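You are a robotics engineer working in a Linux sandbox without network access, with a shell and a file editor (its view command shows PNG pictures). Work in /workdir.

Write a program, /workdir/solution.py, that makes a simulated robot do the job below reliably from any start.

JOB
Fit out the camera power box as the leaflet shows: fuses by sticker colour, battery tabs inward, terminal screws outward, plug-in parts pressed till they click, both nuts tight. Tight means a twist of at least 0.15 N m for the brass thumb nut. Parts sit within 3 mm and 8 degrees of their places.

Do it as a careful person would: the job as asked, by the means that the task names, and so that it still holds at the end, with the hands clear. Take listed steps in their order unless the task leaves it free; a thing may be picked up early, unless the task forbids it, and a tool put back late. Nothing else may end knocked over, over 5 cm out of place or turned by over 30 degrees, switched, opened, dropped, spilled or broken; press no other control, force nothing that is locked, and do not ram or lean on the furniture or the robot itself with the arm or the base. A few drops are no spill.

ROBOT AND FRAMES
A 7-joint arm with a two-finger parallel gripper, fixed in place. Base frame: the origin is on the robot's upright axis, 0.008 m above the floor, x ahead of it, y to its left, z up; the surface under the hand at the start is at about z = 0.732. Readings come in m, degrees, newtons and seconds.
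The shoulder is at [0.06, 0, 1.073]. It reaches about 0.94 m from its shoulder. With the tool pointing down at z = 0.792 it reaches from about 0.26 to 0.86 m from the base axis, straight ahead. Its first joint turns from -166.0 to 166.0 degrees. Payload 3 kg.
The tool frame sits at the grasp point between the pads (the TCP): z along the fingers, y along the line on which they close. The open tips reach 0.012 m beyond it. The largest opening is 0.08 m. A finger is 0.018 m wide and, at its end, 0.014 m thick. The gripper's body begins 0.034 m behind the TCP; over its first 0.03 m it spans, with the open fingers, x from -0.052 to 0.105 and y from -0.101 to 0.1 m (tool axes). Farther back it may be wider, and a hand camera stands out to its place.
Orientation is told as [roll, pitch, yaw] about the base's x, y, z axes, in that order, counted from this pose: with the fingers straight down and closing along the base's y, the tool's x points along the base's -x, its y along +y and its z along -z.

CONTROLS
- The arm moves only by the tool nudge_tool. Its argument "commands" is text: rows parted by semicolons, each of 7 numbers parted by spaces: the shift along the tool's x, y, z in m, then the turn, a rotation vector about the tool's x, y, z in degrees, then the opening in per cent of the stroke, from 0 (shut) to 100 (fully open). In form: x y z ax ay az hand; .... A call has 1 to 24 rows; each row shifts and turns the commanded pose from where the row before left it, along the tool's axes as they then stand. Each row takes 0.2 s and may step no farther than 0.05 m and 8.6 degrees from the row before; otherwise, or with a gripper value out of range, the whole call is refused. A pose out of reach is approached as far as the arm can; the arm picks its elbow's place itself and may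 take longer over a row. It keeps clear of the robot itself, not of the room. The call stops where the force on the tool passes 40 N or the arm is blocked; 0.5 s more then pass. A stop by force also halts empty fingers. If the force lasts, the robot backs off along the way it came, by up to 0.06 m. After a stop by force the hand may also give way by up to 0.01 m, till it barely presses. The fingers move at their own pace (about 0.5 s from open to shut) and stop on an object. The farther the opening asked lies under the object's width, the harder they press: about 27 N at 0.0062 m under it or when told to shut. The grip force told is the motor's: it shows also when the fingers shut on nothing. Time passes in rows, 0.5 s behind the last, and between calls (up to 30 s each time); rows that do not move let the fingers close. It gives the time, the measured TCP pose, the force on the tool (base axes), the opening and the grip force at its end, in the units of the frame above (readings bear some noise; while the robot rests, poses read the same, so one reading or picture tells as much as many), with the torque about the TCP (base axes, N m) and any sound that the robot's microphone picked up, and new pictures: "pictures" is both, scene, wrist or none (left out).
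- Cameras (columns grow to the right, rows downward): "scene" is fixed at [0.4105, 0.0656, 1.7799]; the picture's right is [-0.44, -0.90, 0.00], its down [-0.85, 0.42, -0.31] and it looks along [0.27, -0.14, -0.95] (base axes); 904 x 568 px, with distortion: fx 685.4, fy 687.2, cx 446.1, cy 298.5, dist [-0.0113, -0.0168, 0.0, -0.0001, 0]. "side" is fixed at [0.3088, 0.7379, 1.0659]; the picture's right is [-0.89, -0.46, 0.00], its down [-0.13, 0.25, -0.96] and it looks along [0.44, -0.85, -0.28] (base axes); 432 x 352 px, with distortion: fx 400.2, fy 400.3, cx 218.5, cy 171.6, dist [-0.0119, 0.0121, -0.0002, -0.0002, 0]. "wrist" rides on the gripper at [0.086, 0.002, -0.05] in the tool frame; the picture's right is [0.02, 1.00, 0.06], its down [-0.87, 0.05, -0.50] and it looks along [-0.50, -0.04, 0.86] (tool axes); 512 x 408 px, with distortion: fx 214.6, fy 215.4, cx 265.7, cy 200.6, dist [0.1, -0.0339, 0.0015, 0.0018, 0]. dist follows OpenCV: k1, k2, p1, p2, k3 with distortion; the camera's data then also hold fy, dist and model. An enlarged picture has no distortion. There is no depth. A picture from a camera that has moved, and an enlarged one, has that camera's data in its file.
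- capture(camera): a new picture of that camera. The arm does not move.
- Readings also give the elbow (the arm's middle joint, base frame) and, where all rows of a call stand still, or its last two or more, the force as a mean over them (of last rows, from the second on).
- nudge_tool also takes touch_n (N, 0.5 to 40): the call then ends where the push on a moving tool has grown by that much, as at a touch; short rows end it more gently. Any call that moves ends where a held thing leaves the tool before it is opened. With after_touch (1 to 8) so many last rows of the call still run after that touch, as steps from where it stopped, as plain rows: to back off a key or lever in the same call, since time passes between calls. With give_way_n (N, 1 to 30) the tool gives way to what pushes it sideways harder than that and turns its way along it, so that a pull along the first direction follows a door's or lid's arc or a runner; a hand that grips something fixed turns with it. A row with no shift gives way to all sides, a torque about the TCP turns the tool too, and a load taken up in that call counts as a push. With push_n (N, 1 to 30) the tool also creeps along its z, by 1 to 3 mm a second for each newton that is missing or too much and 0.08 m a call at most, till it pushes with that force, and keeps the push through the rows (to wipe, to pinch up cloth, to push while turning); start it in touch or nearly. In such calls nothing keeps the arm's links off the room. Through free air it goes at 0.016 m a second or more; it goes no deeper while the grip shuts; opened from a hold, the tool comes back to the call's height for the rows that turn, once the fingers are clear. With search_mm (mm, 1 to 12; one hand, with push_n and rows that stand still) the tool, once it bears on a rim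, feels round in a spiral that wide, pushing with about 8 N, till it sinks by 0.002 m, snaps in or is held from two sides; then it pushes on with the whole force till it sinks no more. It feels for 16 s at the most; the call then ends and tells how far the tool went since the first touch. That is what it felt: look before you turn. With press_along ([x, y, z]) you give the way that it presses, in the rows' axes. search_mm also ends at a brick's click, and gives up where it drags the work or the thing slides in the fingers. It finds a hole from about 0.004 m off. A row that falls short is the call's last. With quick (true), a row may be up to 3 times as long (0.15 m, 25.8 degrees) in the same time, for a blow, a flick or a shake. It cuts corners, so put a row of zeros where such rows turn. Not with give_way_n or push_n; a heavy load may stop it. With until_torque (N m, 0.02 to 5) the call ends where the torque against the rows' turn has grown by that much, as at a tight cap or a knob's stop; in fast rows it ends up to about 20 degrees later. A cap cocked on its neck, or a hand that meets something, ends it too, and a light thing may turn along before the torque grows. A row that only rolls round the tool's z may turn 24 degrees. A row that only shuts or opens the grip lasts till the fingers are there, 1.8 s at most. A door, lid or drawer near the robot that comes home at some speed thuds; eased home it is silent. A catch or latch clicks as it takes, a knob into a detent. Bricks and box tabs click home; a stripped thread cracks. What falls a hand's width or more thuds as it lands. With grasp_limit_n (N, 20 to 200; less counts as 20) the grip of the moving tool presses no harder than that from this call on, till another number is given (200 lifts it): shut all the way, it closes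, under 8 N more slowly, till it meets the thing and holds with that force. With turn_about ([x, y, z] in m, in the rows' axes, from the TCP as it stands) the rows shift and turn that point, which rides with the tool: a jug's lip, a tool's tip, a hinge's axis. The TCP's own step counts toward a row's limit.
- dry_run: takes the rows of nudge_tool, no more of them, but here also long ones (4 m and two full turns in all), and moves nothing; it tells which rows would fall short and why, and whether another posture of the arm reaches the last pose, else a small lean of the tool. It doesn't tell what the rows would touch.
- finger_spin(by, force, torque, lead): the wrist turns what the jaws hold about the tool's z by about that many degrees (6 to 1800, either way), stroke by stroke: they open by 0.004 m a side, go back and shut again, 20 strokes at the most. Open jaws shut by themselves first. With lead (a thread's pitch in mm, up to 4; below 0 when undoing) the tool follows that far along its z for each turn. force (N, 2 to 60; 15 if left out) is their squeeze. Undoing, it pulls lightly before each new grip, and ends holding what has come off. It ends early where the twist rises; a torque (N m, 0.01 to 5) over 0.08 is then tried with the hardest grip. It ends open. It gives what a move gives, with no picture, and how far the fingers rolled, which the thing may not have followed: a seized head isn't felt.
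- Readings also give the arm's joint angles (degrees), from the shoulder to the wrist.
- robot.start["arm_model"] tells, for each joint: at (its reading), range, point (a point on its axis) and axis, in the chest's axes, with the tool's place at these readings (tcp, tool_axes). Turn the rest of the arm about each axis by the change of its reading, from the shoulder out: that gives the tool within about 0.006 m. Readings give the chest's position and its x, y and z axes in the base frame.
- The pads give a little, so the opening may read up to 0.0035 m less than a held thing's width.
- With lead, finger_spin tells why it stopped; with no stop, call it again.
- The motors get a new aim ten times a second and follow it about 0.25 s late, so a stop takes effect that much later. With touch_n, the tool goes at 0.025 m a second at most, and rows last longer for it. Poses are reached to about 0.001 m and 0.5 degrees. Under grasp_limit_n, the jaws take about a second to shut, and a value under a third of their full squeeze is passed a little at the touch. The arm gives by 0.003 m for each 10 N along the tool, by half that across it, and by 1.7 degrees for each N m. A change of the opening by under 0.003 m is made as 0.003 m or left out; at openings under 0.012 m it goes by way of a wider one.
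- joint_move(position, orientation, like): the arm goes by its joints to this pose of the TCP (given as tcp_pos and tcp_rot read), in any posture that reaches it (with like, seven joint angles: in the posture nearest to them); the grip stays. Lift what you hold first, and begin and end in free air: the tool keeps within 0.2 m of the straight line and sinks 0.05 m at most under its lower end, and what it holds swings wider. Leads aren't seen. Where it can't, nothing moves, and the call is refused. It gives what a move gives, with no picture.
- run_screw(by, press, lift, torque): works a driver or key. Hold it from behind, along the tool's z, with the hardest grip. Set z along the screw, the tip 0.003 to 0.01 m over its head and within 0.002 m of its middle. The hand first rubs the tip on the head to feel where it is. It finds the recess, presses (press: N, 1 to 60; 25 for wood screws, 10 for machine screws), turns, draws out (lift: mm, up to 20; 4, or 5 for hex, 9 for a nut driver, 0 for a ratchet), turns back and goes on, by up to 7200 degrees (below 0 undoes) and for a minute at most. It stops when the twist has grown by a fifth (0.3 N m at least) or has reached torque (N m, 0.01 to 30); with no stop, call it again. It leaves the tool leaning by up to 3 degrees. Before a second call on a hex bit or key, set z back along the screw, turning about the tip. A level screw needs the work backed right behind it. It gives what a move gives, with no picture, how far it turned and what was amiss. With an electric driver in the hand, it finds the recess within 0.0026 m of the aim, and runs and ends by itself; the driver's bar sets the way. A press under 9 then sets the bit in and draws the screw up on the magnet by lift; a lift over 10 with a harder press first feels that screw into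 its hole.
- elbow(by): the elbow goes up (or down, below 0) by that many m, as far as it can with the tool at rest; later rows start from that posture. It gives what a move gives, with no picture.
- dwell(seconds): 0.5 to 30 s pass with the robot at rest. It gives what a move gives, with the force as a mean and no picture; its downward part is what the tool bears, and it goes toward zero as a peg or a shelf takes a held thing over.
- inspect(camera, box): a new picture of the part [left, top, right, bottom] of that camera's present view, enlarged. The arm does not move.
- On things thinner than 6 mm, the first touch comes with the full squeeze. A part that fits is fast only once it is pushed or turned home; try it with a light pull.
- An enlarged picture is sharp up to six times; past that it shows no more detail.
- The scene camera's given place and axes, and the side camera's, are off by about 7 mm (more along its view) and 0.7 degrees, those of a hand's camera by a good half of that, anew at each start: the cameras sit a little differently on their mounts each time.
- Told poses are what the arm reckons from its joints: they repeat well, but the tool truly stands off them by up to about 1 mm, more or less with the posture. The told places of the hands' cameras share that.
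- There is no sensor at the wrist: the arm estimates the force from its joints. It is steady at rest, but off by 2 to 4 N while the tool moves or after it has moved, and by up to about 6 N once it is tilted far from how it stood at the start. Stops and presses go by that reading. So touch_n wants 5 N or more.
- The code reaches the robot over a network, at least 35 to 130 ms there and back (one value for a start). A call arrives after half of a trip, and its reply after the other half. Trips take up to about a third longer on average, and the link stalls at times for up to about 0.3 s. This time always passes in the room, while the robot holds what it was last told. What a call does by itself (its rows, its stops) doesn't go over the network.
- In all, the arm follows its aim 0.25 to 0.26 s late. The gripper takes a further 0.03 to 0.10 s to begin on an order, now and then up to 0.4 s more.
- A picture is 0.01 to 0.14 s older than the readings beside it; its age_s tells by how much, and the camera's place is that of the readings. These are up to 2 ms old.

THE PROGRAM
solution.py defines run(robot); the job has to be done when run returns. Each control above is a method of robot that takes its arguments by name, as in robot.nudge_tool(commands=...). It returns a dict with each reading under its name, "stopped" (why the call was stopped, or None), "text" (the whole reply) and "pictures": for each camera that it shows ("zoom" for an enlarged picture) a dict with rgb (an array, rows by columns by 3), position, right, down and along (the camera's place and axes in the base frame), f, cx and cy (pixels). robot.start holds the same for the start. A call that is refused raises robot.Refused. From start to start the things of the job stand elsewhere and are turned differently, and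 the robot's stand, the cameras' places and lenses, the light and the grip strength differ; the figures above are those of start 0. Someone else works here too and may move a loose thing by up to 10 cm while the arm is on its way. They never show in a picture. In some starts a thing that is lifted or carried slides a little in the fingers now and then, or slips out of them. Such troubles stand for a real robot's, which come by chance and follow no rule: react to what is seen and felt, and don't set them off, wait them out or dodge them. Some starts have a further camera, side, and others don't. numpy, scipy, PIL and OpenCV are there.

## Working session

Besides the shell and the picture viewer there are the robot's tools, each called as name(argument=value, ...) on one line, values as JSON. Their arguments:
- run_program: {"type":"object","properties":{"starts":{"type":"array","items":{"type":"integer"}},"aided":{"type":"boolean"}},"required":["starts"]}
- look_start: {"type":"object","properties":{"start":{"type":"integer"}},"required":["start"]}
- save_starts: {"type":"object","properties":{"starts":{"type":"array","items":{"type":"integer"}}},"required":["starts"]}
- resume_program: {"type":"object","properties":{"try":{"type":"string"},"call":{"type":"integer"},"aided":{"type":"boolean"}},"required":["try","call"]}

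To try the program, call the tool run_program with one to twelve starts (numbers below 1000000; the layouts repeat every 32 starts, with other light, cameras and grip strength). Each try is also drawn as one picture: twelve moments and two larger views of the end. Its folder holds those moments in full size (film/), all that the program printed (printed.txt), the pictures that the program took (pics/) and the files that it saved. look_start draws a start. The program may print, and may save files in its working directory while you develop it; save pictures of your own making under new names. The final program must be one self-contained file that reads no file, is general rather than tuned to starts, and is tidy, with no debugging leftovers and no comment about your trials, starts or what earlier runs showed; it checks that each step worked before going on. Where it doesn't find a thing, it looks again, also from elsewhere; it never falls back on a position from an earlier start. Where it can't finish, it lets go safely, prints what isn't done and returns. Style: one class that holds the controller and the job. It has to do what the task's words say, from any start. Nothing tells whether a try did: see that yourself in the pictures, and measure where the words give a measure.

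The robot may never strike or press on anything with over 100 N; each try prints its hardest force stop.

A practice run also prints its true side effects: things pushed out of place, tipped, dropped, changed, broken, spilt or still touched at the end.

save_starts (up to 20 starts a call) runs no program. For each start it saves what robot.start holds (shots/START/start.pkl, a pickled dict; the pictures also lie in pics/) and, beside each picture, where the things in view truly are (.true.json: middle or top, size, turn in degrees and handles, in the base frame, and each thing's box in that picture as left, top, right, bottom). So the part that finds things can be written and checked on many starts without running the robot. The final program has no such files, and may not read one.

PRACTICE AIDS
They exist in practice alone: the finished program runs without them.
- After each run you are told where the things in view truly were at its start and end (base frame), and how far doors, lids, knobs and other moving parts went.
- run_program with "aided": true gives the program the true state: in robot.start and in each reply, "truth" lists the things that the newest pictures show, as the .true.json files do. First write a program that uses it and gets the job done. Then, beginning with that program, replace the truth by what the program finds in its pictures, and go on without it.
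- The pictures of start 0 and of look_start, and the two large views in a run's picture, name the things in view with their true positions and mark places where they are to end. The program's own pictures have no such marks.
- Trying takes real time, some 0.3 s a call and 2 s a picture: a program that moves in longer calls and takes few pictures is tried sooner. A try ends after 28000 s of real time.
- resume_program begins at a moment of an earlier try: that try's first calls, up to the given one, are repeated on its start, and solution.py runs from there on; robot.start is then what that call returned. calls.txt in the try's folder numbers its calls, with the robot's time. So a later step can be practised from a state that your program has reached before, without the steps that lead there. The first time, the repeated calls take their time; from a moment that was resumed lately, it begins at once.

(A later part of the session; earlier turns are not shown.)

```bash
cd /workdir && cat s/00_head.py s/05_kit.py s/10_control.py
```

```text
"""Fits out the camera power box.

Lengths are in mm, angles in degrees, and poses are 4 x 4 matrices in the base frame.
The box frame has its origin in the middle of the sticker row on top of the board, x to the
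right and y to the back. Sizes are nominal; the kit's true scale is measured at run time.
"""
import itertools
from collections import Counter
from types import SimpleNamespace as Record

import cv2
import numpy as np
from scipy import ndimage
from scipy.optimize import least_squares
from scipy.spatial import cKDTree
from scipy.spatial.transform import Rotation

X, Y, Z = np.eye(3)
DOWN = np.diag([-1.0, 1.0, -1.0])
SHOULDER = np.array([60.0, 0.0, 1073.0])
CORNERS = np.array(list(itertools.product((-1.0, 1.0), repeat=3)))
PAD = np.array([(x, 0, z) for x in np.linspace(-8.25, 8.25, 16) for z in np.linspace(-6.5, 11.5, 17)])

# The least gap that a plan leaves round each of the hand's blocks.
MARGINS = (0.5, 0.5, 1, 1, 1, 2, 1.2, 4, 1)


# ------------------------------------------------------------------------------ geometry

def norm(v):
    return np.linalg.norm(v, axis=-1)


def unit(v):
    return v / np.maximum(norm(v), 1e-9)[..., None]


def rot(vector):
    return Rotation.from_rotvec(np.array(vector, float), degrees=True).as_matrix()


def rotvec(matrix):
    return Rotation.from_matrix(np.array(matrix[..., :3, :3])).as_rotvec(degrees=True)


def angle(a, b):
    return np.degrees(np.arccos(np.clip(np.sum(unit(a) * unit(b), -1), -1, 1)))


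def bearing(v):
    return np.degrees(np.arctan2(v[..., 1], v[..., 0]))


def swing(a, b):
    """The rotation vector of the shortest turn from direction a to direction b."""
    return unit(np.cross(a, b)) * angle(a, b)[..., None]


def pose(place=(0, 0, 0), axes=np.eye(3)):
    place = np.asarray(place, float)
    result = np.zeros(np.broadcast_shapes(place.shape[:-1], axes.shape[:-2]) + (4, 4))
    result[..., :3, :3], result[..., :3, 3], result[..., 3, 3] = axes[..., :3, :3], place, 1
    return result


def inv(frame):
    return np.linalg.inv(frame)


def apply(frame, points):
    return np.asarray(points, float) @ frame[:3, :3].T + frame[:3, 3]


def shifted(frame, by):
    return pose(frame[..., :3, 3] + by, frame)


def upmost(frames):
    """Of a pose's six axis directions, the one that points highest."""
    axes = frames[..., :3, :3].swapaxes(-1, -2)
    axis = np.take_along_axis(axes, np.abs(axes[..., 2]).argmax(-1)[..., None, None], -2)[..., 0, :]
    return axis * np.sign(axis[..., 2:])


def levelled(frames):
    return pose(frames[..., :3, 3], rot(swing(upmost(frames), Z)) @ frames[..., :3, :3])


def tool_axes(yaw, tilt=0.0, roll=0.0):
    """Fingers down, camera toward -x at yaw 0; a positive tilt raises the camera."""
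    return rot(Z * yaw) @ DOWN @ rot(Y * tilt) @ rot(X * roll)


def heading(frame):
    """A tool pose's lean, and its yaw counted within the range of the last joint."""
    lean = swing(-Z, frame[..., :3, 2])
    yaw = bearing(-np.einsum('...ij,...j->...i', rot(-lean), frame[..., :3, 0]))
    lowest = bearing(frame[..., :3, 3] - SHOULDER) - 135
    return lean, (yaw - lowest) % 360 + lowest


def between(start, end, step=45.0, turn=8.0):
    """Tool poses on the straight way from start to end."""
    (lean0, yaw0), (lean1, yaw1) = heading(start), heading(end)
    shift = end[:3, 3] - start[:3, 3]
    turning = np.hypot(yaw1 - yaw0, 1.3 * norm(lean1 - lean0))
    count = int(np.ceil(max(1, norm(shift) / step, turning / turn)))
    while True:
        t = np.linspace(0, 1, count + 1)[:, None]
        axes = rot(lean0 + t * (lean1 - lean0)) @ rot(Z * (yaw0 + t * (yaw1 - yaw0))) @ DOWN
        if norm(rotvec(inv(axes[:-1]) @ axes[1:])).max() < 1.05 * turn:
            return pose(start[:3, 3] + t * shift, axes)[1:]
        count += 1


def reachable(frames, passing=False):
    """Whether the arm takes these tool poses: with its elbow up, unless it is only passing through."""
    along = frames[..., :3, 2]
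    flange = frames[..., :3, 3] - 207 * along - SHOULDER
    outward = forearm = unit(flange * (1, 1, 0))
    upright = angle(along, -Z) < 7
    for _ in range(4):
        leading = np.where(upright[..., None], outward, forearm)
        offset = unit(leading - along * np.sum(leading * along, -1)[..., None])
        wrist = flange - 88 * offset
        span = norm(wrist)
        bend = np.arccos(np.clip((span ** 2 + 392.8 ** 2 - 326.6 ** 2) / (2 * span * 392.8), -1, 1))
        slope = (np.arcsin(wrist[..., 2] / span) - bend - np.radians(12.1))[..., None]
        forearm = unit(wrist * (1, 1, 0)) * np.cos(slope) + Z * np.sin(slope)
    last_joint = bearing(-np.einsum('...ji,...j->...i', frames[..., :3, :3], offset))
    in_range = np.abs((last_joint + 135) % 360 - 180) < 155
    bent = (angle(forearm, along) > np.where(span > 680, 7, 18)) & (np.sum(offset * outward, -1) > 0.1)
    return span < 714 if passing else (span < 710) & (norm(wrist[..., :2]) > 170) & in_range & (upright | bent)


def cheapest_way(cost, final, start):
    """The cells on the cheapest way through a 3-D grid, given the cost of entering each cell and of ending there."""
    steps = np.array(list(itertools.product((-1, 0, 1), repeat=3)))
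    total = final
    for _ in range(max(cost.shape)):
        total = np.minimum(total, ndimage.grey_erosion(total + cost, structure=-norm(steps).reshape(3, 3, 3)))
    way = [start]
    while total[way[-1]] < final[way[-1]]:
        cells = np.clip(way[-1] + steps, 0, np.array(cost.shape) - 1)
        way.append(tuple(cells[np.argmin((total + cost)[tuple(cells.T)] + norm(steps))]))
    return tuple(np.transpose(way))


# A set of blocks is an array (n, 3, 5): three axes, the centre and the half sizes of each.

def block(x, y, width, depth, bottom, top):
    centre, half = (x, y, (top + bottom) / 2), (width / 2, depth / 2, (top - bottom) / 2)
    return np.column_stack([np.eye(3), centre, half])[None]


def frame_blocks(x, y, width, depth, bottom, top, wall):
    """The four walls of a socket or tray with these outer sizes."""
    return join([block(x + s * (width - wall) / 2, y, wall, depth, bottom, top) for s in (-1, 1)]
                + [block(x, y + s * (depth - wall) / 2, width, wall, bottom, top) for s in (-1, 1)])


def join(sets):
    return np.concatenate([np.zeros((0, 3, 5))] + list(sets))


def scaled(blocks, scale):
    return blocks * (1, 1, 1, scale, scale)


def moved(frames, blocks):
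    """The blocks carried by one pose, or by each of several."""
    frames = frames[..., None, :, :]
    result = frames[..., :3, :3] @ blocks
    result[..., 3] += frames[..., :3, 3]
    result[..., 4] = blocks[..., 4]
    return result


def corners(blocks):
    points = np.einsum('nij,cj,nj->nci', blocks[..., :3], CORNERS, blocks[..., 4]) + blocks[:, None, :, 3]
    return points.reshape(-1, 3)


def bounds(blocks):
    reach = np.einsum('nij,nj->in', np.abs(blocks[..., :3]), blocks[..., 4])
    return np.ascontiguousarray(blocks[..., 3].T - reach), np.ascontiguousarray(blocks[..., 3].T + reach)


def clearance(bodies, obstacles, enough=10.0):
    """The gap from each block in bodies to the nearest obstacle, negative where they overlap."""
    flat = bodies.reshape(-1, 3, 5)
    result = np.full(len(flat), enough)
    (low, high), (bottom, top) = bounds(flat), bounds(obstacles)
    bottom, top = bottom.T - enough, top.T + enough
    nearby = ((low.min(1, initial=1e9) < top) & (high.max(1, initial=-1e9) > bottom)).all(1)
    for other, start, end in zip(obstacles[nearby], bottom[nearby, :, None], top[nearby, :, None]):
        near = np.flatnonzero(((low < end) & (high > start)).all(0))
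        centre, half, size = (flat[near, :, 3] - other[:, 3]) @ other[:, :3], flat[near, :, 4], other[:, 4]
        axes = flat[near, :, :3].swapaxes(1, 2) @ other[:, :3]
        gap = (np.abs(centre) - size - np.einsum('nk,nki->ni', half, np.abs(axes))).max(1)
        close = gap < result[near]
        if close.any():
            near, centre, half, axes, gap = near[close], centre[close], half[close], axes[close], gap[close]
            ways = np.concatenate([axes] + [unit(np.cross(axes, e + 1e-5)) for e in np.eye(3)], 1)
            extent = np.einsum('nwk,nk->nw', np.abs(ways @ axes.swapaxes(1, 2)), half) + np.abs(ways) @ size
            gap = np.maximum(gap, (np.abs(np.einsum('nwi,ni->nw', ways, centre)) - extent).max(1))
            result[near] = np.minimum(result[near], gap)
    return result.reshape(bodies.shape[:-2])


def hidden(points, eye, blocks):
    """Whether a block stands between each point and the eye."""
    start = np.einsum('bij,pbi->pbj', blocks[..., :3], points[:, None] - blocks[..., 3])
    way = np.einsum('bij,pi->pbj', blocks[..., :3], eye - points) + 1e-9
    reach = np.sign(way) * (blocks[..., 4] - 0.05)
    enter, leave = ((-reach - start) / way).max(-1), ((reach - start) / way).min(-1)
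    return ((enter < leave) & (leave > 0) & (enter < 1)).any(-1)


def hand_blocks(opening):
    """The gripper in the tool frame: finger tips, finger stems, body, bracket, wrist and camera."""
    tips = [block(0, s * (opening / 2 + 7), 17.5, 14, -7, 12) for s in (-1, 1)]
    stems = [block(0, s * (opening / 2 + 16), 21, 22, -34, -9) for s in (-1, 1)]
    body = [block(0, 0, 44, 196, -50, -34), block(0, 0, 62, 204, -105, -50), block(-40, 0, 24, 32, -88, -45),
            block(0, 0, 110, 110, -260, -105), moved(pose((90.5, 0, -66.5), rot(Y * -34)), block(0, 0, 27, 40, -14, 14))]
    return join(tips + stems + body)


# A set of edges is an array (n, 4, 3): a point, the edge's direction and the normals of its two faces.

def rectangle(x, y, width, depth):
    return np.array([(-1, -1), (1, -1), (1, 1), (-1, 1)]) * (width / 2, depth / 2) + (x, y)


def circle(x, y, radius, count=24):
    turn = np.arange(count) * 2 * np.pi / count
    return np.column_stack([np.cos(turn), np.sin(turn)]) * radius / np.cos(np.pi / count) + (x, y)


def line_edges(start, end, normals, spacing):
    count = max(1, round(norm(end - start) / spacing))
    return np.array([[start + (end - start) * (i + 0.7) / (count + 0.4), unit(end - start), *normals]
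                     for i in range(count)])


def outline_edges(outline, height, spacing, face=Z):
    points = np.column_stack([outline, np.full(len(outline), float(height))])
    return np.concatenate([line_edges(a, b, (face, unit(np.cross(b - a, Z))), spacing)
                           for a, b in zip(points, np.roll(points, -1, 0))])


def block_edges(blocks, spacing):
    edges = []
    for centre, half in zip(blocks[..., 3], blocks[..., 4]):
        for (a, b, c), i, j in itertools.product(((X, Y, Z), (Y, Z, X), (Z, X, Y)), (-1, 1), (-1, 1)):
            if half @ a > 1:
                middle = centre + (i * b + j * c) * half
                edges.append(line_edges(middle - a * half, middle + a * half, (i * b, j * c), spacing))
    return np.concatenate(edges)


# ------------------------------------------------------------------------------ pictures

def project(view, points):
    local = apply(inv(view.eye), points)
    return local[..., :2] / np.maximum(local[..., 2:], 1) * view.f + view.centre


def rays(view, pixels):
    flat = (np.asarray(pixels, float) - view.centre) / view.f
    return unit(np.concatenate([flat, np.ones_like(flat[..., :1])], -1) @ view.eye[:3, :3].T)


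def on_level(view, pixels, height):
    way = rays(view, pixels)
    return view.eye[:3, 3] + way * (height - view.eye[2, 3]) / np.minimum(way[..., 2:], -0.05)


def in_picture(view, pixels, margin=3):
    return ((pixels > margin) & (pixels < np.array(view.rgb.shape[1::-1]) - 1 - margin)).all(-1)


def sample(image, pixels):
    pixels = np.clip(np.rint(pixels), 0, np.array(image.shape[1::-1]) - 1).astype(int)
    return image[pixels[..., 1], pixels[..., 0]]


def silhouette(view, blocks, margin=0.0):
    mask = np.zeros(view.rgb.shape[:2], np.uint8)
    for outline in project(view, corners(blocks + (0, 0, 0, 0, margin))).clip(-9000, 9000).reshape(-1, 8, 2):
        cv2.fillConvexPoly(mask, cv2.convexHull(np.rint(outline).astype(np.int32)), 1)
    return mask > 0


def blobs(view, mask, height):
    """The patches of a mask, measured as if they lay at this height."""
    found = []
    for contour in cv2.findContours(mask.astype(np.uint8), cv2.RETR_LIST, cv2.CHAIN_APPROX_SIMPLE)[0]:
        if cv2.contourArea(contour, oriented=True) <= -12:
            hull = on_level(view, cv2.convexHull(contour)[:, 0], height)[:, :2].astype(np.float32)
            moments = cv2.moments(hull)
            centre = np.array([moments['m10'] / moments['m00'], moments['m01'] / moments['m00'], height])
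            found.append(Record(centre=centre, area=moments['m00'], hull=hull, sides=sorted(cv2.minAreaRect(hull)[1]),
                                whole=in_picture(view, contour[:, 0], 1).all()))
    return found


def edge_keys(pixels, normals, weight):
    """Search keys that bring edges together which are near each other and run alike."""
    twice = 2 * np.arctan2(normals[:, 1], normals[:, 0])
    return np.column_stack([pixels, weight * np.cos(twice), weight * np.sin(twice)])


def find_edges(view):
    """Index the picture's edge points, leaving out grain, soft shadows and small dots."""
    def direction(tensor, blur):
        xx, xy, yy = cv2.split(cv2.GaussianBlur(tensor, (0, 0), blur))
        return np.arctan2(2 * xy, xx - yy) / 2, np.hypot(2 * xy, xx - yy) / (xx + yy + 1e-6)

    image = cv2.GaussianBlur(view.rgb.astype(np.float32), (0, 0), 0.9)
    gx, gy = cv2.Scharr(image, -1, 1, 0) / 32, cv2.Scharr(image, -1, 0, 1) / 32
    tensor = np.dstack([np.einsum('ijk,ijk->ij', a, b) for a, b in ((gx, gx), (gx, gy), (gy, gy))])
    strength = np.sqrt(tensor[..., 0] + tensor[..., 2])
    turn, straightness = direction(tensor, 1.2)[0], direction(tensor, 3.0)[1]
    nx, ny = np.cos(turn), np.sin(turn)
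    rows, columns = np.indices(turn.shape, np.float32)
    ahead, behind = (cv2.remap(strength, columns + s * nx, rows + s * ny, cv2.INTER_LINEAR) for s in (1, -1))
    shading = cv2.morphologyEx(cv2.blur(strength, (3, 3)), cv2.MORPH_OPEN, np.ones((9, 9), np.uint8))
    keep = (strength > np.maximum(ahead, behind)) & (straightness > 0.55)
    keep &= strength > np.minimum(1.6 * shading, 8) + max(0.6, np.median(strength))
    offset = (ahead - behind)[keep] / (2 * (2 * strength - ahead - behind)[keep] + 1e-6)
    normals = np.column_stack([nx[keep], ny[keep]])
    view.points = np.column_stack([columns[keep], rows[keep]]) + normals * offset[:, None]
    view.points, normals = np.vstack([view.points, (-1e4, -1e4)]), np.vstack([normals, (1, 0)])
    view.tree = cKDTree(edge_keys(view.points, normals, 14))


def match_edges(view, frames, edges):
    """Pair a model's edges, in each of several poses, with the nearest edges in the picture."""
    if not hasattr(view, 'tree'):
        find_edges(view)
    local = inv(view.eye) @ frames
    point, along, first, second = np.einsum('hij,nkj->khni', local[:, :3, :3], edges, optimize=True)
    point = point + local[:, None, :3, 3]
< truncated lines 345-420 >
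...180))

# Where to try a part that does not go in at once, along its own x and y.
TRIALS = ((0, 0), (0, 1.2), (0, -1.2), (1.2, 0), (-1.2, 0), (1, 1), (-1, -1), (1, -1), (-1, 1), (0, 2.4), (0, -2.4))
NUT_TORQUE = 0.2

GRIP = np.dtype([('tool', float, (4, 4)), ('hold', float, (4, 4)), ('width', float), ('opening', float),
                 ('lever', float), ('merit', float)])
FLIPS = rot([(0, 0, 0), (0, 0, 180), (180, 0, 0), (0, 180, 0)])
CUBE_TURNS = Rotation.create_group('O').as_matrix()


def without(parts, others):
    return [part for part in parts if all(part is not other for other in others)]


def spins(count):
    return rot(np.arange(count)[:, None] * Z * 360 / count)


def part_kind(name, colour, scale, blocks, alike, turns=FLIPS, marks=(), edges=None, details=()):
    """A part, upright about the middle of its first block.

    turns leave that block as it is, alike leave the whole part as it is, and marks (colour, point,
    normal) tell the turns apart.
    """
    blocks = join(blocks)
    spacing = blocks[0, :, 4].max() / 3.5
    core = block_edges(blocks[:1], 1.7 * spacing) if edges is None else edges
    hull = corners(blocks) if edges is None else np.concatenate([edges, *details])[:, 0]
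    edges = np.concatenate([block_edges(blocks, 0.7 * spacing) if edges is None else edges, *details])
    half = blocks[0, :, 4] * (0.5 if name == 'nut' else 0.75)
    spots = np.array([(corner * np.where(axis, blocks[0, :, 4], half), corner * axis)
                      for corner in CORNERS for axis in np.eye(3)])
    sizes = np.array([[scale], [1], [1], [1]])
    return Record(name=name, shape=name.split()[-1], colour=colour, blocks=scaled(blocks, scale), alike=pose(axes=alike),
                  turns=pose(axes=turns), core=core * sizes, edges=edges * sizes, spots=spots * sizes[:2],
                  marks=[(mark[0], np.array([mark[1:]], float) * sizes[:2]) for mark in marks],
                  hull=hull * scale, half=blocks[0, :, 4] * scale, large=blocks[0, 0, 4] > 30)


def kit(scale):
    fuse = [block(0, 0, 17.9, 3.8, -6.25, 6.25), block(0, 0, 18.9, 4.8, 4.65, 6.25),
            block(-4.6, 0, 4.9, 0.7, -12.45, -6.25), block(4.6, 0, 4.9, 0.7, -12.45, -6.25)]
    holes = [outline_edges(circle(x, 0, 3.9, 8), 4 * s, 9, s * Z) for x in (-61, 61) for s in (-1, 1)]
    nut_rims = [outline_edges(circle(0, 0, 12), 5 * s, 9, s * Z) for s in (-1, 1)]
    nut_details = [outline_edges(circle(0, 0, radius, 12), z, 9, np.sign(z) * Z)
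                   for radius, z in ((3.3, 5), (3.3, -10.5), (7, -10.5))]
    ports = [outline_edges(rectangle(x, 1.4, 4.5, 6.6), 7.45, 2.2) for x in (-3.8, 3.8)]
    screws = [outline_edges(circle(x, 0.6, 2.75, 8), 7.6, 9) @ rot(X * -90) for x in (-3.8, 3.8)]
    kinds = [
        part_kind('supply', 'grey', scale, [block(0, 0, 99.5, 50.4, -14.7, 14.7)], spins(2),
                  marks=[('ink', (x, y, 14.7), Z) for x in (-39, 0, 39) for y in (-13, 0, 13)]),
        part_kind('battery', 'black', scale, [block(0, 0, 96.4, 42.6, -25.8, 25.8)], spins(1),
                  marks=[(colour, (s * x, -15, 25.8), Z) for colour, s in (('red', -1), ('blue', 1)) for x in (34.5, 44.5)]),
        part_kind('strap', 'grey', scale, [block(0, 0, 144, 19.5, -4, 4)], FLIPS, details=holes),
        part_kind('nut', 'amber', scale, [block(0, 0, 23.4, 23.4, -5, 5), block(0, 0, 11, 11, -10.5, -5)], spins(12),
                  turns=FLIPS[::2], edges=np.concatenate(nut_rims), details=nut_details),
        part_kind('relay', 'amber', scale, [block(0, 0, 25.6, 25.6, -13.8, 13.8)], spins(4), turns=CUBE_TURNS,
                  marks=[('ink', turn @ (7.6, 0, 13.8), Z) for turn in spins(4)]),
        part_kind('terminal', 'green', scale, [block(0, 0, 15.2, 14.6, -7.35, 7.35), block(0, 0, 13.7, 7.5, -15.3, -7.35)],
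                  spins(1), turns=CUBE_TURNS, details=ports + screws,
                  marks=[(colour, (x, s * 7.6, 0.6), s * Y) for colour, s in (('not green', -1), ('green', 1)) for x in (-3.8, 3.8)]),
    ] + [part_kind(f'{name} fuse', colour, scale, fuse, spins(2))
         for name, colour in (('orange', 'amber'), ('red', 'red'), ('purple', 'purple'))]
    return {kind.name: kind for kind in kinds}


def inner_points(kind, frames):
    return (CORNERS * kind.half * (0.6, 0.4, 0.4)) @ frames[:, :3, :3].swapaxes(1, 2) + frames[:, None, :3, 3]


def fixture_blocks():
    """Table, mat, box, sockets, holders, studs and the strap's rails."""
    blocks = [block(0, 0, 3000, 2000, TABLE - 60, TABLE), block(*MAT_AREA, TABLE - 20, MAT),
              block(*BOX_AREA, TABLE, FLOOR), frame_blocks(*BOX_AREA, TABLE, RIM, 3.5),
              block(*BOARD, TABLE, 0)]
    blocks += [frame_blocks(x, y, width, depth, MAT, top, 1.5)
               for sockets in SOCKETS.values() for x, y, width, depth, top in sockets]
    blocks += [join([block(x, y, 10, 10, FLOOR, 40.4), block(x, y, 6, 6, 40.4, STUD_TOP)]) for x, y in STUDS]
    blocks += [block(x, 7, 9, 46, MAT, MAT + 8) for x in (286, 376)]
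    return join(blocks)


def keep_out_blocks():
    """Room for the leaflet, the bin, the wall and a shelf on it."""
    return join([moved(pose((30, 210, TABLE), rot(X * 60)), block(0, 160, 560, 320, -10, 0)),
                 block(668, 205, 400, 410, TABLE, 90), block(0, 450, 3000, 100, TABLE, 800),
                 block(0, 250, 3000, 500, 550, 800)])



class PowerBoxFitter:
    """The arm's controller and the job. A step that goes wrong raises RuntimeError and is tried anew."""

    def __init__(self, robot):
        self.robot = robot
        self.sounds = ''
        self.read(robot.start)
        self.home, self.aim, self.opening = self.tool.copy(), self.tool.copy(), 80.0
        self.mount = inv(self.tool) @ self.camera_pose(robot.start['pictures']['wrist'])
        self.lens = robot.start['pictures']['wrist']
        self.mount_error = np.eye(4)
        self.box, self.scale = None, 0.97
        self.cast = np.zeros(3, np.float32)
        self.fixtures = self.keep_out = join([])
        self.kinds, self.stickers, self.groups, self.steps, self.parts = {}, [], [], [], []
        self.held, self.unsure = None, True
        self.mishaps = []

    # -------------------------------------------------------------------------- controller

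    def read(self, reply):
        axes = Rotation.from_euler('xyz', reply['tcp_rot'], degrees=True).as_matrix() @ DOWN
        self.tool = pose(np.array(reply['tcp_pos']) * 1000, axes)
        self.gap, self.force = reply['finger_gap'] * 1000, np.array(reply['force'])
        self.joints = reply['joint angles']
        self.sounds += ' '.join(line for line in reply.get('text', '').splitlines() if 'heard' in line)
        return reply

    def follow(self, path, **options):
        """Take the tool through these poses; returns why it stopped early, or None."""
        stopped = None
        for first in range(0, len(path), 24):
            poses = np.array([self.aim, *path[first:first + 24]])
            steps = inv(poses[:-1]) @ poses[1:]
            rows = np.column_stack([steps[:, :3, 3] / 1000, rotvec(steps), np.full(len(steps), self.opening / 0.8)])
            commands = '; '.join(' '.join(f'{value:.6f}' for value in row) for row in rows)
            stopped = self.read(self.robot.nudge_tool(commands=commands, **options))['stopped']
            self.aim = self.tool.copy() if stopped else poses[-1]
            if self.held and (self.gap < 1.5 or 'left the tool' in (stopped or '')):
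                self.lose_hold()
            if stopped:
                break
        return stopped

    def note_lag(self):
        """Count from where the arm really is, so that the next move makes up for its lag."""
        lag = inv(self.aim) @ self.tool
        self.aim = self.aim @ pose(0.7 * lag[:3, 3], rot(0.4 * rotvec(lag)))

    def run_path(self, path):
        stopped = self.follow(path)
        if stopped:
            self.mishaps.append(path[-1])
            raise RuntimeError(f'a move was {stopped}')
        self.note_lag()

    def move(self, target, step=45.0):
        self.run_path(between(self.aim, target, step))

    def creep(self, target, step=3.0, touch=7.0):
        """Move slowly till the target or a touch; returns the distance that is left."""
        self.follow(between(self.aim, target, step), touch_n=touch)
        return norm(target[:3, 3] - self.tool[:3, 3])

    def line_up(self, target, tolerance=0.3):
        """Come down through free air to a pose and stand right on it."""
        self.travel(target)
        if self.creep(target, 4.5) > 3:
            self.mishaps.append(target)
            raise RuntimeError('the hand met something on its way down')
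        for _ in range(3):
            self.note_lag()
            if norm((self.tool - target)[:2, 3]) < tolerance and norm(rotvec(inv(target) @ self.tool)) < 1.5 * tolerance:
                return
            self.follow([target])

    def set_fingers(self, opening):
        self.opening = float(np.clip(opening, 0, 80))
        self.follow([self.aim])

    def loose_parts(self, but=()):
        return [part for part in without(self.parts, but) if not part.fitted]

    def obstacles(self, but=()):
        return join([self.fixtures] + [part.blocks for part in without(self.parts, but)])

    def headroom(self, tools):
        """How far the hand and its load are from all that is known, and from wherever a loose part could lie."""
        bodies = hand_blocks(max(self.gap, self.opening))
        if self.held:
            slid = shifted(self.held.frame, 6 * Z)
            bodies = join([bodies, *moved(np.array([self.held.frame, slid]), self.held.kind.blocks)])
        level = 780.0
        if self.box is not None:
            waiting = [np.ptp(step.kind.hull[:, 2]) for step in self.steps if not step.done]
            level = self.in_box(0, 0, MAT)[2] + max(waiting, default=0)
        obstacles = join([self.obstacles(), self.keep_out, block(0, 0, 4000, 4000, 0, level)])
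        return clearance(moved(tools, bodies), obstacles, 12.0).min(-1)

    def above(self, tool):
        tools = shifted(tool, np.arange(0, 200, 3)[:, None] * Z)
        return tools[self.headroom(tools).argmax()]

    def route(self, start, end):
        """The corners of the lowest clear way between two clear poses."""
        middle = between(start, end, 8, 4)
        middle = middle[len(middle) // 2]
        outward = (middle[:3, 3] - SHOULDER) * (1, 1, 0)
        middle = shifted(middle, unit(outward) * 560 - outward)
        routes = [[end]]
        low, high = sorted((start[2, 3], end[2, 3]))
        for height in (*(high + np.array([0, 15, 35, 60, 100, 150])), (low + high) / 2, low):
            first, via, last = (shifted(tool, Z * (height - tool[2, 3])) for tool in (start, middle, end))
            routes += [[first, last, end], [first, via, last, end]]
        for route in routes:
            tools = np.concatenate([between(a, b, 8, 4) for a, b in zip([start] + route, route)])
            if reachable(tools, passing=True)[len(tools) // 10:].all() and self.headroom(tools).min() > 8:
                return route
        raise RuntimeError('no clear way was found')

    def rise(self):
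        clear = self.above(self.aim)
        if clear[2, 3] > self.aim[2, 3] + 1:
            self.move(clear, 12)

    def travel(self, target):
        """Rise clear of things and go to the target, or to the first clear pose above it."""
        start = self.above(self.aim)
        path = list(between(self.aim, start, 12))
        for corner in self.route(start, self.above(target)):
            if not np.allclose(corner, path[-1]):
                path += [*between(path[-1], corner, 30 if corner[2, 3] < path[-1][2, 3] - 1 else 45), corner]
        self.run_path(path)

    # -------------------------------------------------------------------------- camera

    @staticmethod
    def camera_pose(picture):
        axes = np.column_stack([picture['right'], picture['down'], picture['along']])
        return pose(np.array(picture['position']) * 1000, Rotation.from_matrix(axes).as_matrix())

    def photograph(self, point, width):
        """An enlarged wrist picture that shows about this width around the point."""
        lens = self.lens
        local = apply(inv(self.tool @ self.mount @ self.mount_error), point)
        matrix = np.array([[lens['f'], 0, lens['cx']], [0, lens.get('fy', lens['f']), lens['cy']], [0, 0, 1]])
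        distortion = np.array(lens.get('dist', np.zeros(5)), float)
        middle = cv2.projectPoints(local[None], np.zeros(3), np.zeros(3), matrix, distortion)[0].ravel()
        size = np.array(lens['rgb'].shape[1::-1], float)
        half = size / 2 * np.clip(width * lens['f'] / local[2] / size[0], 1 / 6, 0.95)
        middle = np.clip(middle, half, size - half)
        window = [float(value) for value in (*(middle - half), *(middle + half))]
        picture = self.robot.inspect(camera='wrist', box=window)['pictures']['zoom']
        told = self.camera_pose(picture)
        return Record(rgb=np.asarray(picture['rgb']), f=picture['f'], centre=np.array([picture['cx'], picture['cy']]),
                      told=told, eye=told @ self.mount_error, fingers=moved(self.tool, hand_blocks(self.gap)[:4]))

    def viewpoint(self, point, distance, axes, sideways=0.0, forward=22.0):
        """The tool pose from which the camera sees the point clear of the fingers."""
        local = self.mount[:3, 3] + distance * rot(Y * -forward) @ rot(X * sideways) @ Z
        return pose(point - axes @ local, axes)

    def look_at(self, point, distance, width, sides=(-18, 18), attempt=0):
        """Pictures of the point from these sides; later attempts stand elsewhere."""
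        ahead = bearing(point - SHOULDER) + (0, 70, -70, 170)[attempt % 4]
        choices = np.array([[self.viewpoint(point, distance + farther, tool_axes(ahead + yaw, tilt), side, forward)
                             for side in sides]
                            for tilt, forward, farther in ((5, 22, 0), (15, 22, 20), (0, 25, 5), (0, 35, 20), (0, 35, 60),
                                                           (-10, 35, 35), (-20, 35, 60), (-30, 35, 110))
                            for yaw in (0, 35, -35, 70, -70, -170)])
        choices = choices[reachable(choices).all(1)]
        choices = choices[(self.headroom(choices) > 11).all(1)]
        if not len(choices):
            return []
        around = self.obstacles()
        blocked = [sum(hidden(point[None] + 6 * Z, (tool @ self.mount)[:3, 3], around)[0] for tool in tools)
                   for tools in choices]
        views = []
        for tool in sorted(choices[np.argmin(blocked)], key=lambda tool: norm((tool - self.aim)[:3, 3])):
            self.travel(tool)
            if abs(self.joints[2]) > 25 and not views:
                self.read(self.robot.elbow(by=0.3))
                self.aim = self.tool.copy()
                self.move(tool)
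            views.append(self.photograph(point, width))
        return views
```

```bash
cd /workdir && sed -n 340,357p s/00_head.py; sed -n 1,66p s/05_kit.py; cat s/40_search.py
```

```text
    if not hasattr(view, 'tree'):
        find_edges(view)
    local = inv(view.eye) @ frames
    point, along, first, second = np.einsum('hij,nkj->khni', local[:, :3, :3], edges, optimize=True)
    point = point + local[:, None, :3, 3]
    facing = [np.sum(normal * unit(point), -1) < -0.03 for normal in (first, second)]
    size = np.maximum(point[..., 2], 1) / view.f
    pixels = point[..., :2] / size[..., None] + view.centre
    across = np.cross(point, along)
    across /= np.maximum(norm(across[..., :2]), 1e-9)[..., None]
    shown = (facing[0] | facing[1]) & in_picture(view, pixels)
    distance, nearest = np.zeros(shown.shape), np.zeros(shown.shape, int)
    distance[shown], nearest[shown] = view.tree.query(edge_keys(pixels[shown], across[shown], 14), eps=0.3)
    target = view.points[nearest]
    weight = shown * np.where(facing[0] & facing[1], 0.4, 1.0) * norm(np.cross(unit(point), along))
    return Record(weight=weight, target=target, normal=across[..., :2], across=across @ view.eye[:3, :3].T,
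                  error=np.sum((target - pixels) * across[..., :2], -1) * size, distance=distance, size=size)


def refine(views, frames, edges, tolerances, free=np.eye(6)):
    """Pull each pose onto the pictures' edges. The columns of free are the allowed shifts and turns."""
    damping = np.diag(np.repeat([0.02, 0.02 * np.mean(edges[:, 0] ** 2)], 3))
    for tolerance in tolerances:
        arms = edges[:, 0] @ frames[:, :3, :3].swapaxes(1, 2)
        matrix, pull = damping, 0
        for view in views:
            match = match_edges(view, frames, edges)
            slopes = np.concatenate([match.across, np.cross(arms, match.across)], -1)
            weighted = (slopes * (match.weight / (1 + (match.distance / tolerance) ** 2) ** 2)[..., None]).swapaxes(1, 2)
            matrix, pull = matrix + weighted @ slopes, pull + weighted @ match.error[..., None]
        step = np.linalg.solve(free.T @ matrix @ free, free.T @ pull)[..., 0] @ free.T
        frames = pose(frames[:, :3, 3] + step[:, :3], rot(np.degrees(step[:, 3:])) @ frames[:, :3, :3])
    return frames


def edge_support(views, frames, edges, covers=None, tolerance=3.5):
    """The share of a model's edges that the pictures bear out; covers lists the blocks that may hide them."""
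    found, expected = 0, 2.0
    for view in views:
        match = match_edges(view, frames, edges)
        for weight, frame, blocks in zip(match.weight, frames, covers or ()):
            weight[hidden(apply(frame, edges[:, 0]), view.eye[:3, 3], join([blocks, view.fingers]))] = 0
        found = found + np.sum(match.weight * np.exp(-(match.distance / tolerance) ** 2), 1)
        expected = expected + match.weight.sum(1)
    return found / expected


def best_distinct(frames, scores, count):
    chosen = []
    for frame in frames[np.argsort(-scores)]:
        if all(norm(frame[:3, 3] - other[:3, 3]) > 1 or np.abs(frame[:3, :3].T @ other[:3, :3]).max(0).min() < 0.99
               for other in chosen):
            chosen.append(frame)
            if len(chosen) == count:
                break
    return np.array(chosen)


# ------------------------------------------------------------------------------ the kit

COLUMNS = (np.arange(6) - 2.5) * 34.0
TABLE, MAT, FLOOR, RIM, STUD_TOP = -23.8, -13.8, -10.4, 14.3, 61.5
STUDS = ((51.0, 95.3), (173.0, 95.3))
MAT_AREA, BOX_AREA, BOARD = (39.5, 41.7, 837.4, 326.6), (37.5, 43, 320, 199), (36.9, -2.55, 289.55, 91.95)
STICKER = (24.26, 14.21)
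MAT_COLOUR = (-0.29, 0, -0.08)

# Sockets and holders as x, y, outer width, outer depth and the height of the rim.
SOCKETS = {
    'supply': [(-48.0, 95.2, 107.0, 57.0, -2.3)],
    'battery': [(112.0, 95.4, 104.35, 50.5, 1.7)],
    'relay': [(152.0, -1.6, 32.8, 32.8, 7.7)],
    'fuse': [(x, 21.55, 10.0, 23.5, 9.6) for x in COLUMNS],
    'terminal': [(x, -22.5, 19.0, 12.9, 8.7) for x in COLUMNS],
    'fuse holder': [(-159.8 - 36.95 * i, 23.6, 10.6, 23.8, -5.9) for i in range(6)],
    'terminal holder': [(-159.8 - 36.95 * i, -56.3, 21.5, 15.6, -5.2) for i in range(6)],
}

# The middles of the wide pictures that cover the mat and the table round it.
SURVEY = ((310, 80), (300, -90), (30, 30), (30, -170), (-260, -120), (-260, 90))
OUTSKIRTS = ((-480, 60), (-460, -200), (-150, -280), (220, -280), (500, -180))

# Where to try a part that does not go in at once, along its own x and y.
TRIALS = ((0, 0), (0, 1.2), (0, -1.2), (1.2, 0), (-1.2, 0), (1, 1), (-1, -1), (1, -1), (-1, 1), (0, 2.4), (0, -2.4))
    # -------------------------------------------------------------------------- keeping track of the parts

    def note(self, kind, frame):
        frame = min(frame @ kind.alike, key=lambda variant: round(angle(upmost(variant), Z)))
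        self.parts.append(Record(kind=kind, frame=frame, blocks=moved(frame, kind.blocks), fitted=False, set_out=0))
        return self.parts[-1]

    def forget(self, part):
        self.parts = without(self.parts, [part])

    def missing(self):
        wanted = Counter(step.kind.name for step in self.steps) - Counter(part.kind.name for part in self.parts)
        return [self.kinds[name] for name in wanted]

    def study(self, point, kinds, attempt=0, hints=()):
        """Look closely at a place and note the part of one of these kinds that lies there, if any."""
        size = max(kind.half.max() for kind in kinds)
        distance, width = (165, 110) if size < 12.5 else (165, 140) if size < 30 else (200, 220)
        views = self.look_at(point, distance, width, attempt=attempt)
        fits = [(*self.locate(views, kind, point, hints), kind) for kind in kinds if views]
        frame, score, kind = max(fits, key=lambda fit: fit[1], default=(None, 0, None))
        expected = score > 0 and any(norm((frame - hint)[:3, 3]) < 3 for hint in hints)
        return self.note(kind, frame) if score > (0.42 if expected or attempt > 1 else 0.5) else None

    def in_work_area(self, points):
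        x, y, z = apply(inv(self.box), points).T / self.scale
        at_leaflet, in_bin = (y > 215) & (x > -200) & (x < 290), (x > 490) & (y > 10)
        return (np.abs(x) < 680) & (y > -400) & (y < 330) & (z < 100) & ~at_leaflet & ~in_bin

    def surface_behind(self, view, point):
        """Where the line of sight through a point comes to rest on something."""
        points = np.array([on_level(view, project(view, point), height)
                           for height in self.in_box(0, 0, np.arange(108, TABLE + 4, -4))[:, 2]])
        return points[max(0, np.sum(~hidden(points - 4 * Z, view.eye[:3, 3], self.obstacles())) - 1)]

    def outlines(self, view, kind, least):
        """The likeliest places of a large part in a wide picture; it stands out from the mat by its lack of colour."""
        frames = self.guesses_by_lines([view], kind)
        frames = frames[self.in_work_area(frames[:, :3, 3])]
        if not len(frames):
            return []
        frames = refine([view], frames, kind.core, (8, 5, 3, 2), np.eye(6)[:, [0, 1, 5]])
        mat, box = (silhouette(view, self.on_site(b)) for b in (block(*MAT_AREA, MAT, MAT), block(*BOX_AREA, MAT, RIM)))
        share = sample(mat & ~box & self.colour_mask(view, 'grey'), project(view, inner_points(kind, frames))).mean(1)
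        scores = edge_support([view], frames, kind.edges, tolerance=2.5) * (1 + 2 * np.minimum(share, 0.6))
        places = []
        while len(places) < 2 and scores.max() > least:
            places.append(frames[scores.argmax(), :3, 3])
            scores[norm(frames[:, :3, 3] - places[-1]) < 50] = 0
        return places

    def traces(self, view, attempt):
        """Places in a wide picture where missing parts may lie, each with the kinds that it may be."""
        large = [kind for kind in self.missing() if kind.large]
        for kind in large[::-1]:
            yield from ((point, large) for point in self.outlines(view, kind, 0.35 if attempt else 0.7))
        printed = {'green': [block(x, y, width, depth, 0, top) for x, y, width, depth, top in SOCKETS['terminal']]}
        for x, kind in zip(COLUMNS, self.stickers):
            printed.setdefault(kind.colour, []).append(block(x, 0, *STICKER, -1, 0))
        for colour in ('amber', 'green', 'purple', 'red'):
            kinds = [kind for kind in self.missing() if kind.colour == colour]
            mask = self.unexplained(view, colour, 2, [self.on_site(join(printed.get(colour, [])))])
            for blob in blobs(view, mask, self.box[2, 3] - 8) if kinds else ():
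                ends = [np.append((blob.centre[:2] + end) / 2, blob.centre[2]) for end in blob.hull]
                for point in [blob.centre] + (ends if blob.sides[1] > 50 else []):
                    point = self.surface_behind(view, point)
                    if 40 < blob.area < 4000 and self.in_work_area(point):
                        yield point, kinds

    def has_gone(self, view, part):
        """Whether a picture shows that the part is no longer where it was."""
        covers = self.obstacles()
        seen = self.spots_seen([view], part.frame, part.kind.spots, part.kind.colour, self.obstacles([part]))
        if len(seen) < 4 or not in_picture(view, project(view, corners(part.blocks))).all():
            return False
        return seen.mean() < 0.25 or part.kind.large and edge_support([view], part.frame[None], part.kind.edges, [covers]) < 0.3

    def search(self, near):
        """Sweep the work area, starting near a point, till all parts are accounted for."""
        for attempt, spots in enumerate((SURVEY, SURVEY + OUTSKIRTS, SURVEY)):
            tried = []
            for spot in sorted((self.in_box(x, y, MAT) for x, y in spots), key=lambda spot: norm(spot - near)):
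                if attempt and not self.missing():
                    return
                for view in self.look_at(spot, 320, 520, (0,), attempt):
                    for part in [part for part in self.loose_parts() if self.has_gone(view, part)]:
                        self.forget(part)
                        self.study(part.frame[:3, 3], [part.kind], 0, [part.frame])
                    while self.follow_trace(view, tried, attempt):
                        pass

    def follow_trace(self, view, tried, attempt):
        """Study the next place that the picture points to; returns whether there was one."""
        for point, kinds in self.traces(view, attempt):
            group, radius = ('large', 35) if kinds[0].large else (kinds[0].colour, 10)
            if not any(group == other and norm(point - place) < radius for place, other in tried):
                if not self.study(point, kinds, attempt):
                    tried.append((point, group))
                return True
        return False

    def look_again(self, part, attempts=(0, 1)):
        """The part as it lies now."""
        self.forget(part)
        for attempt in attempts:
            found = self.study(part.frame[:3, 3], [part.kind], attempt, [part.frame])
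            if found:
                found.set_out = part.set_out
                return found
        raise RuntimeError(f'the {part.kind.name} is no longer where it was')
```

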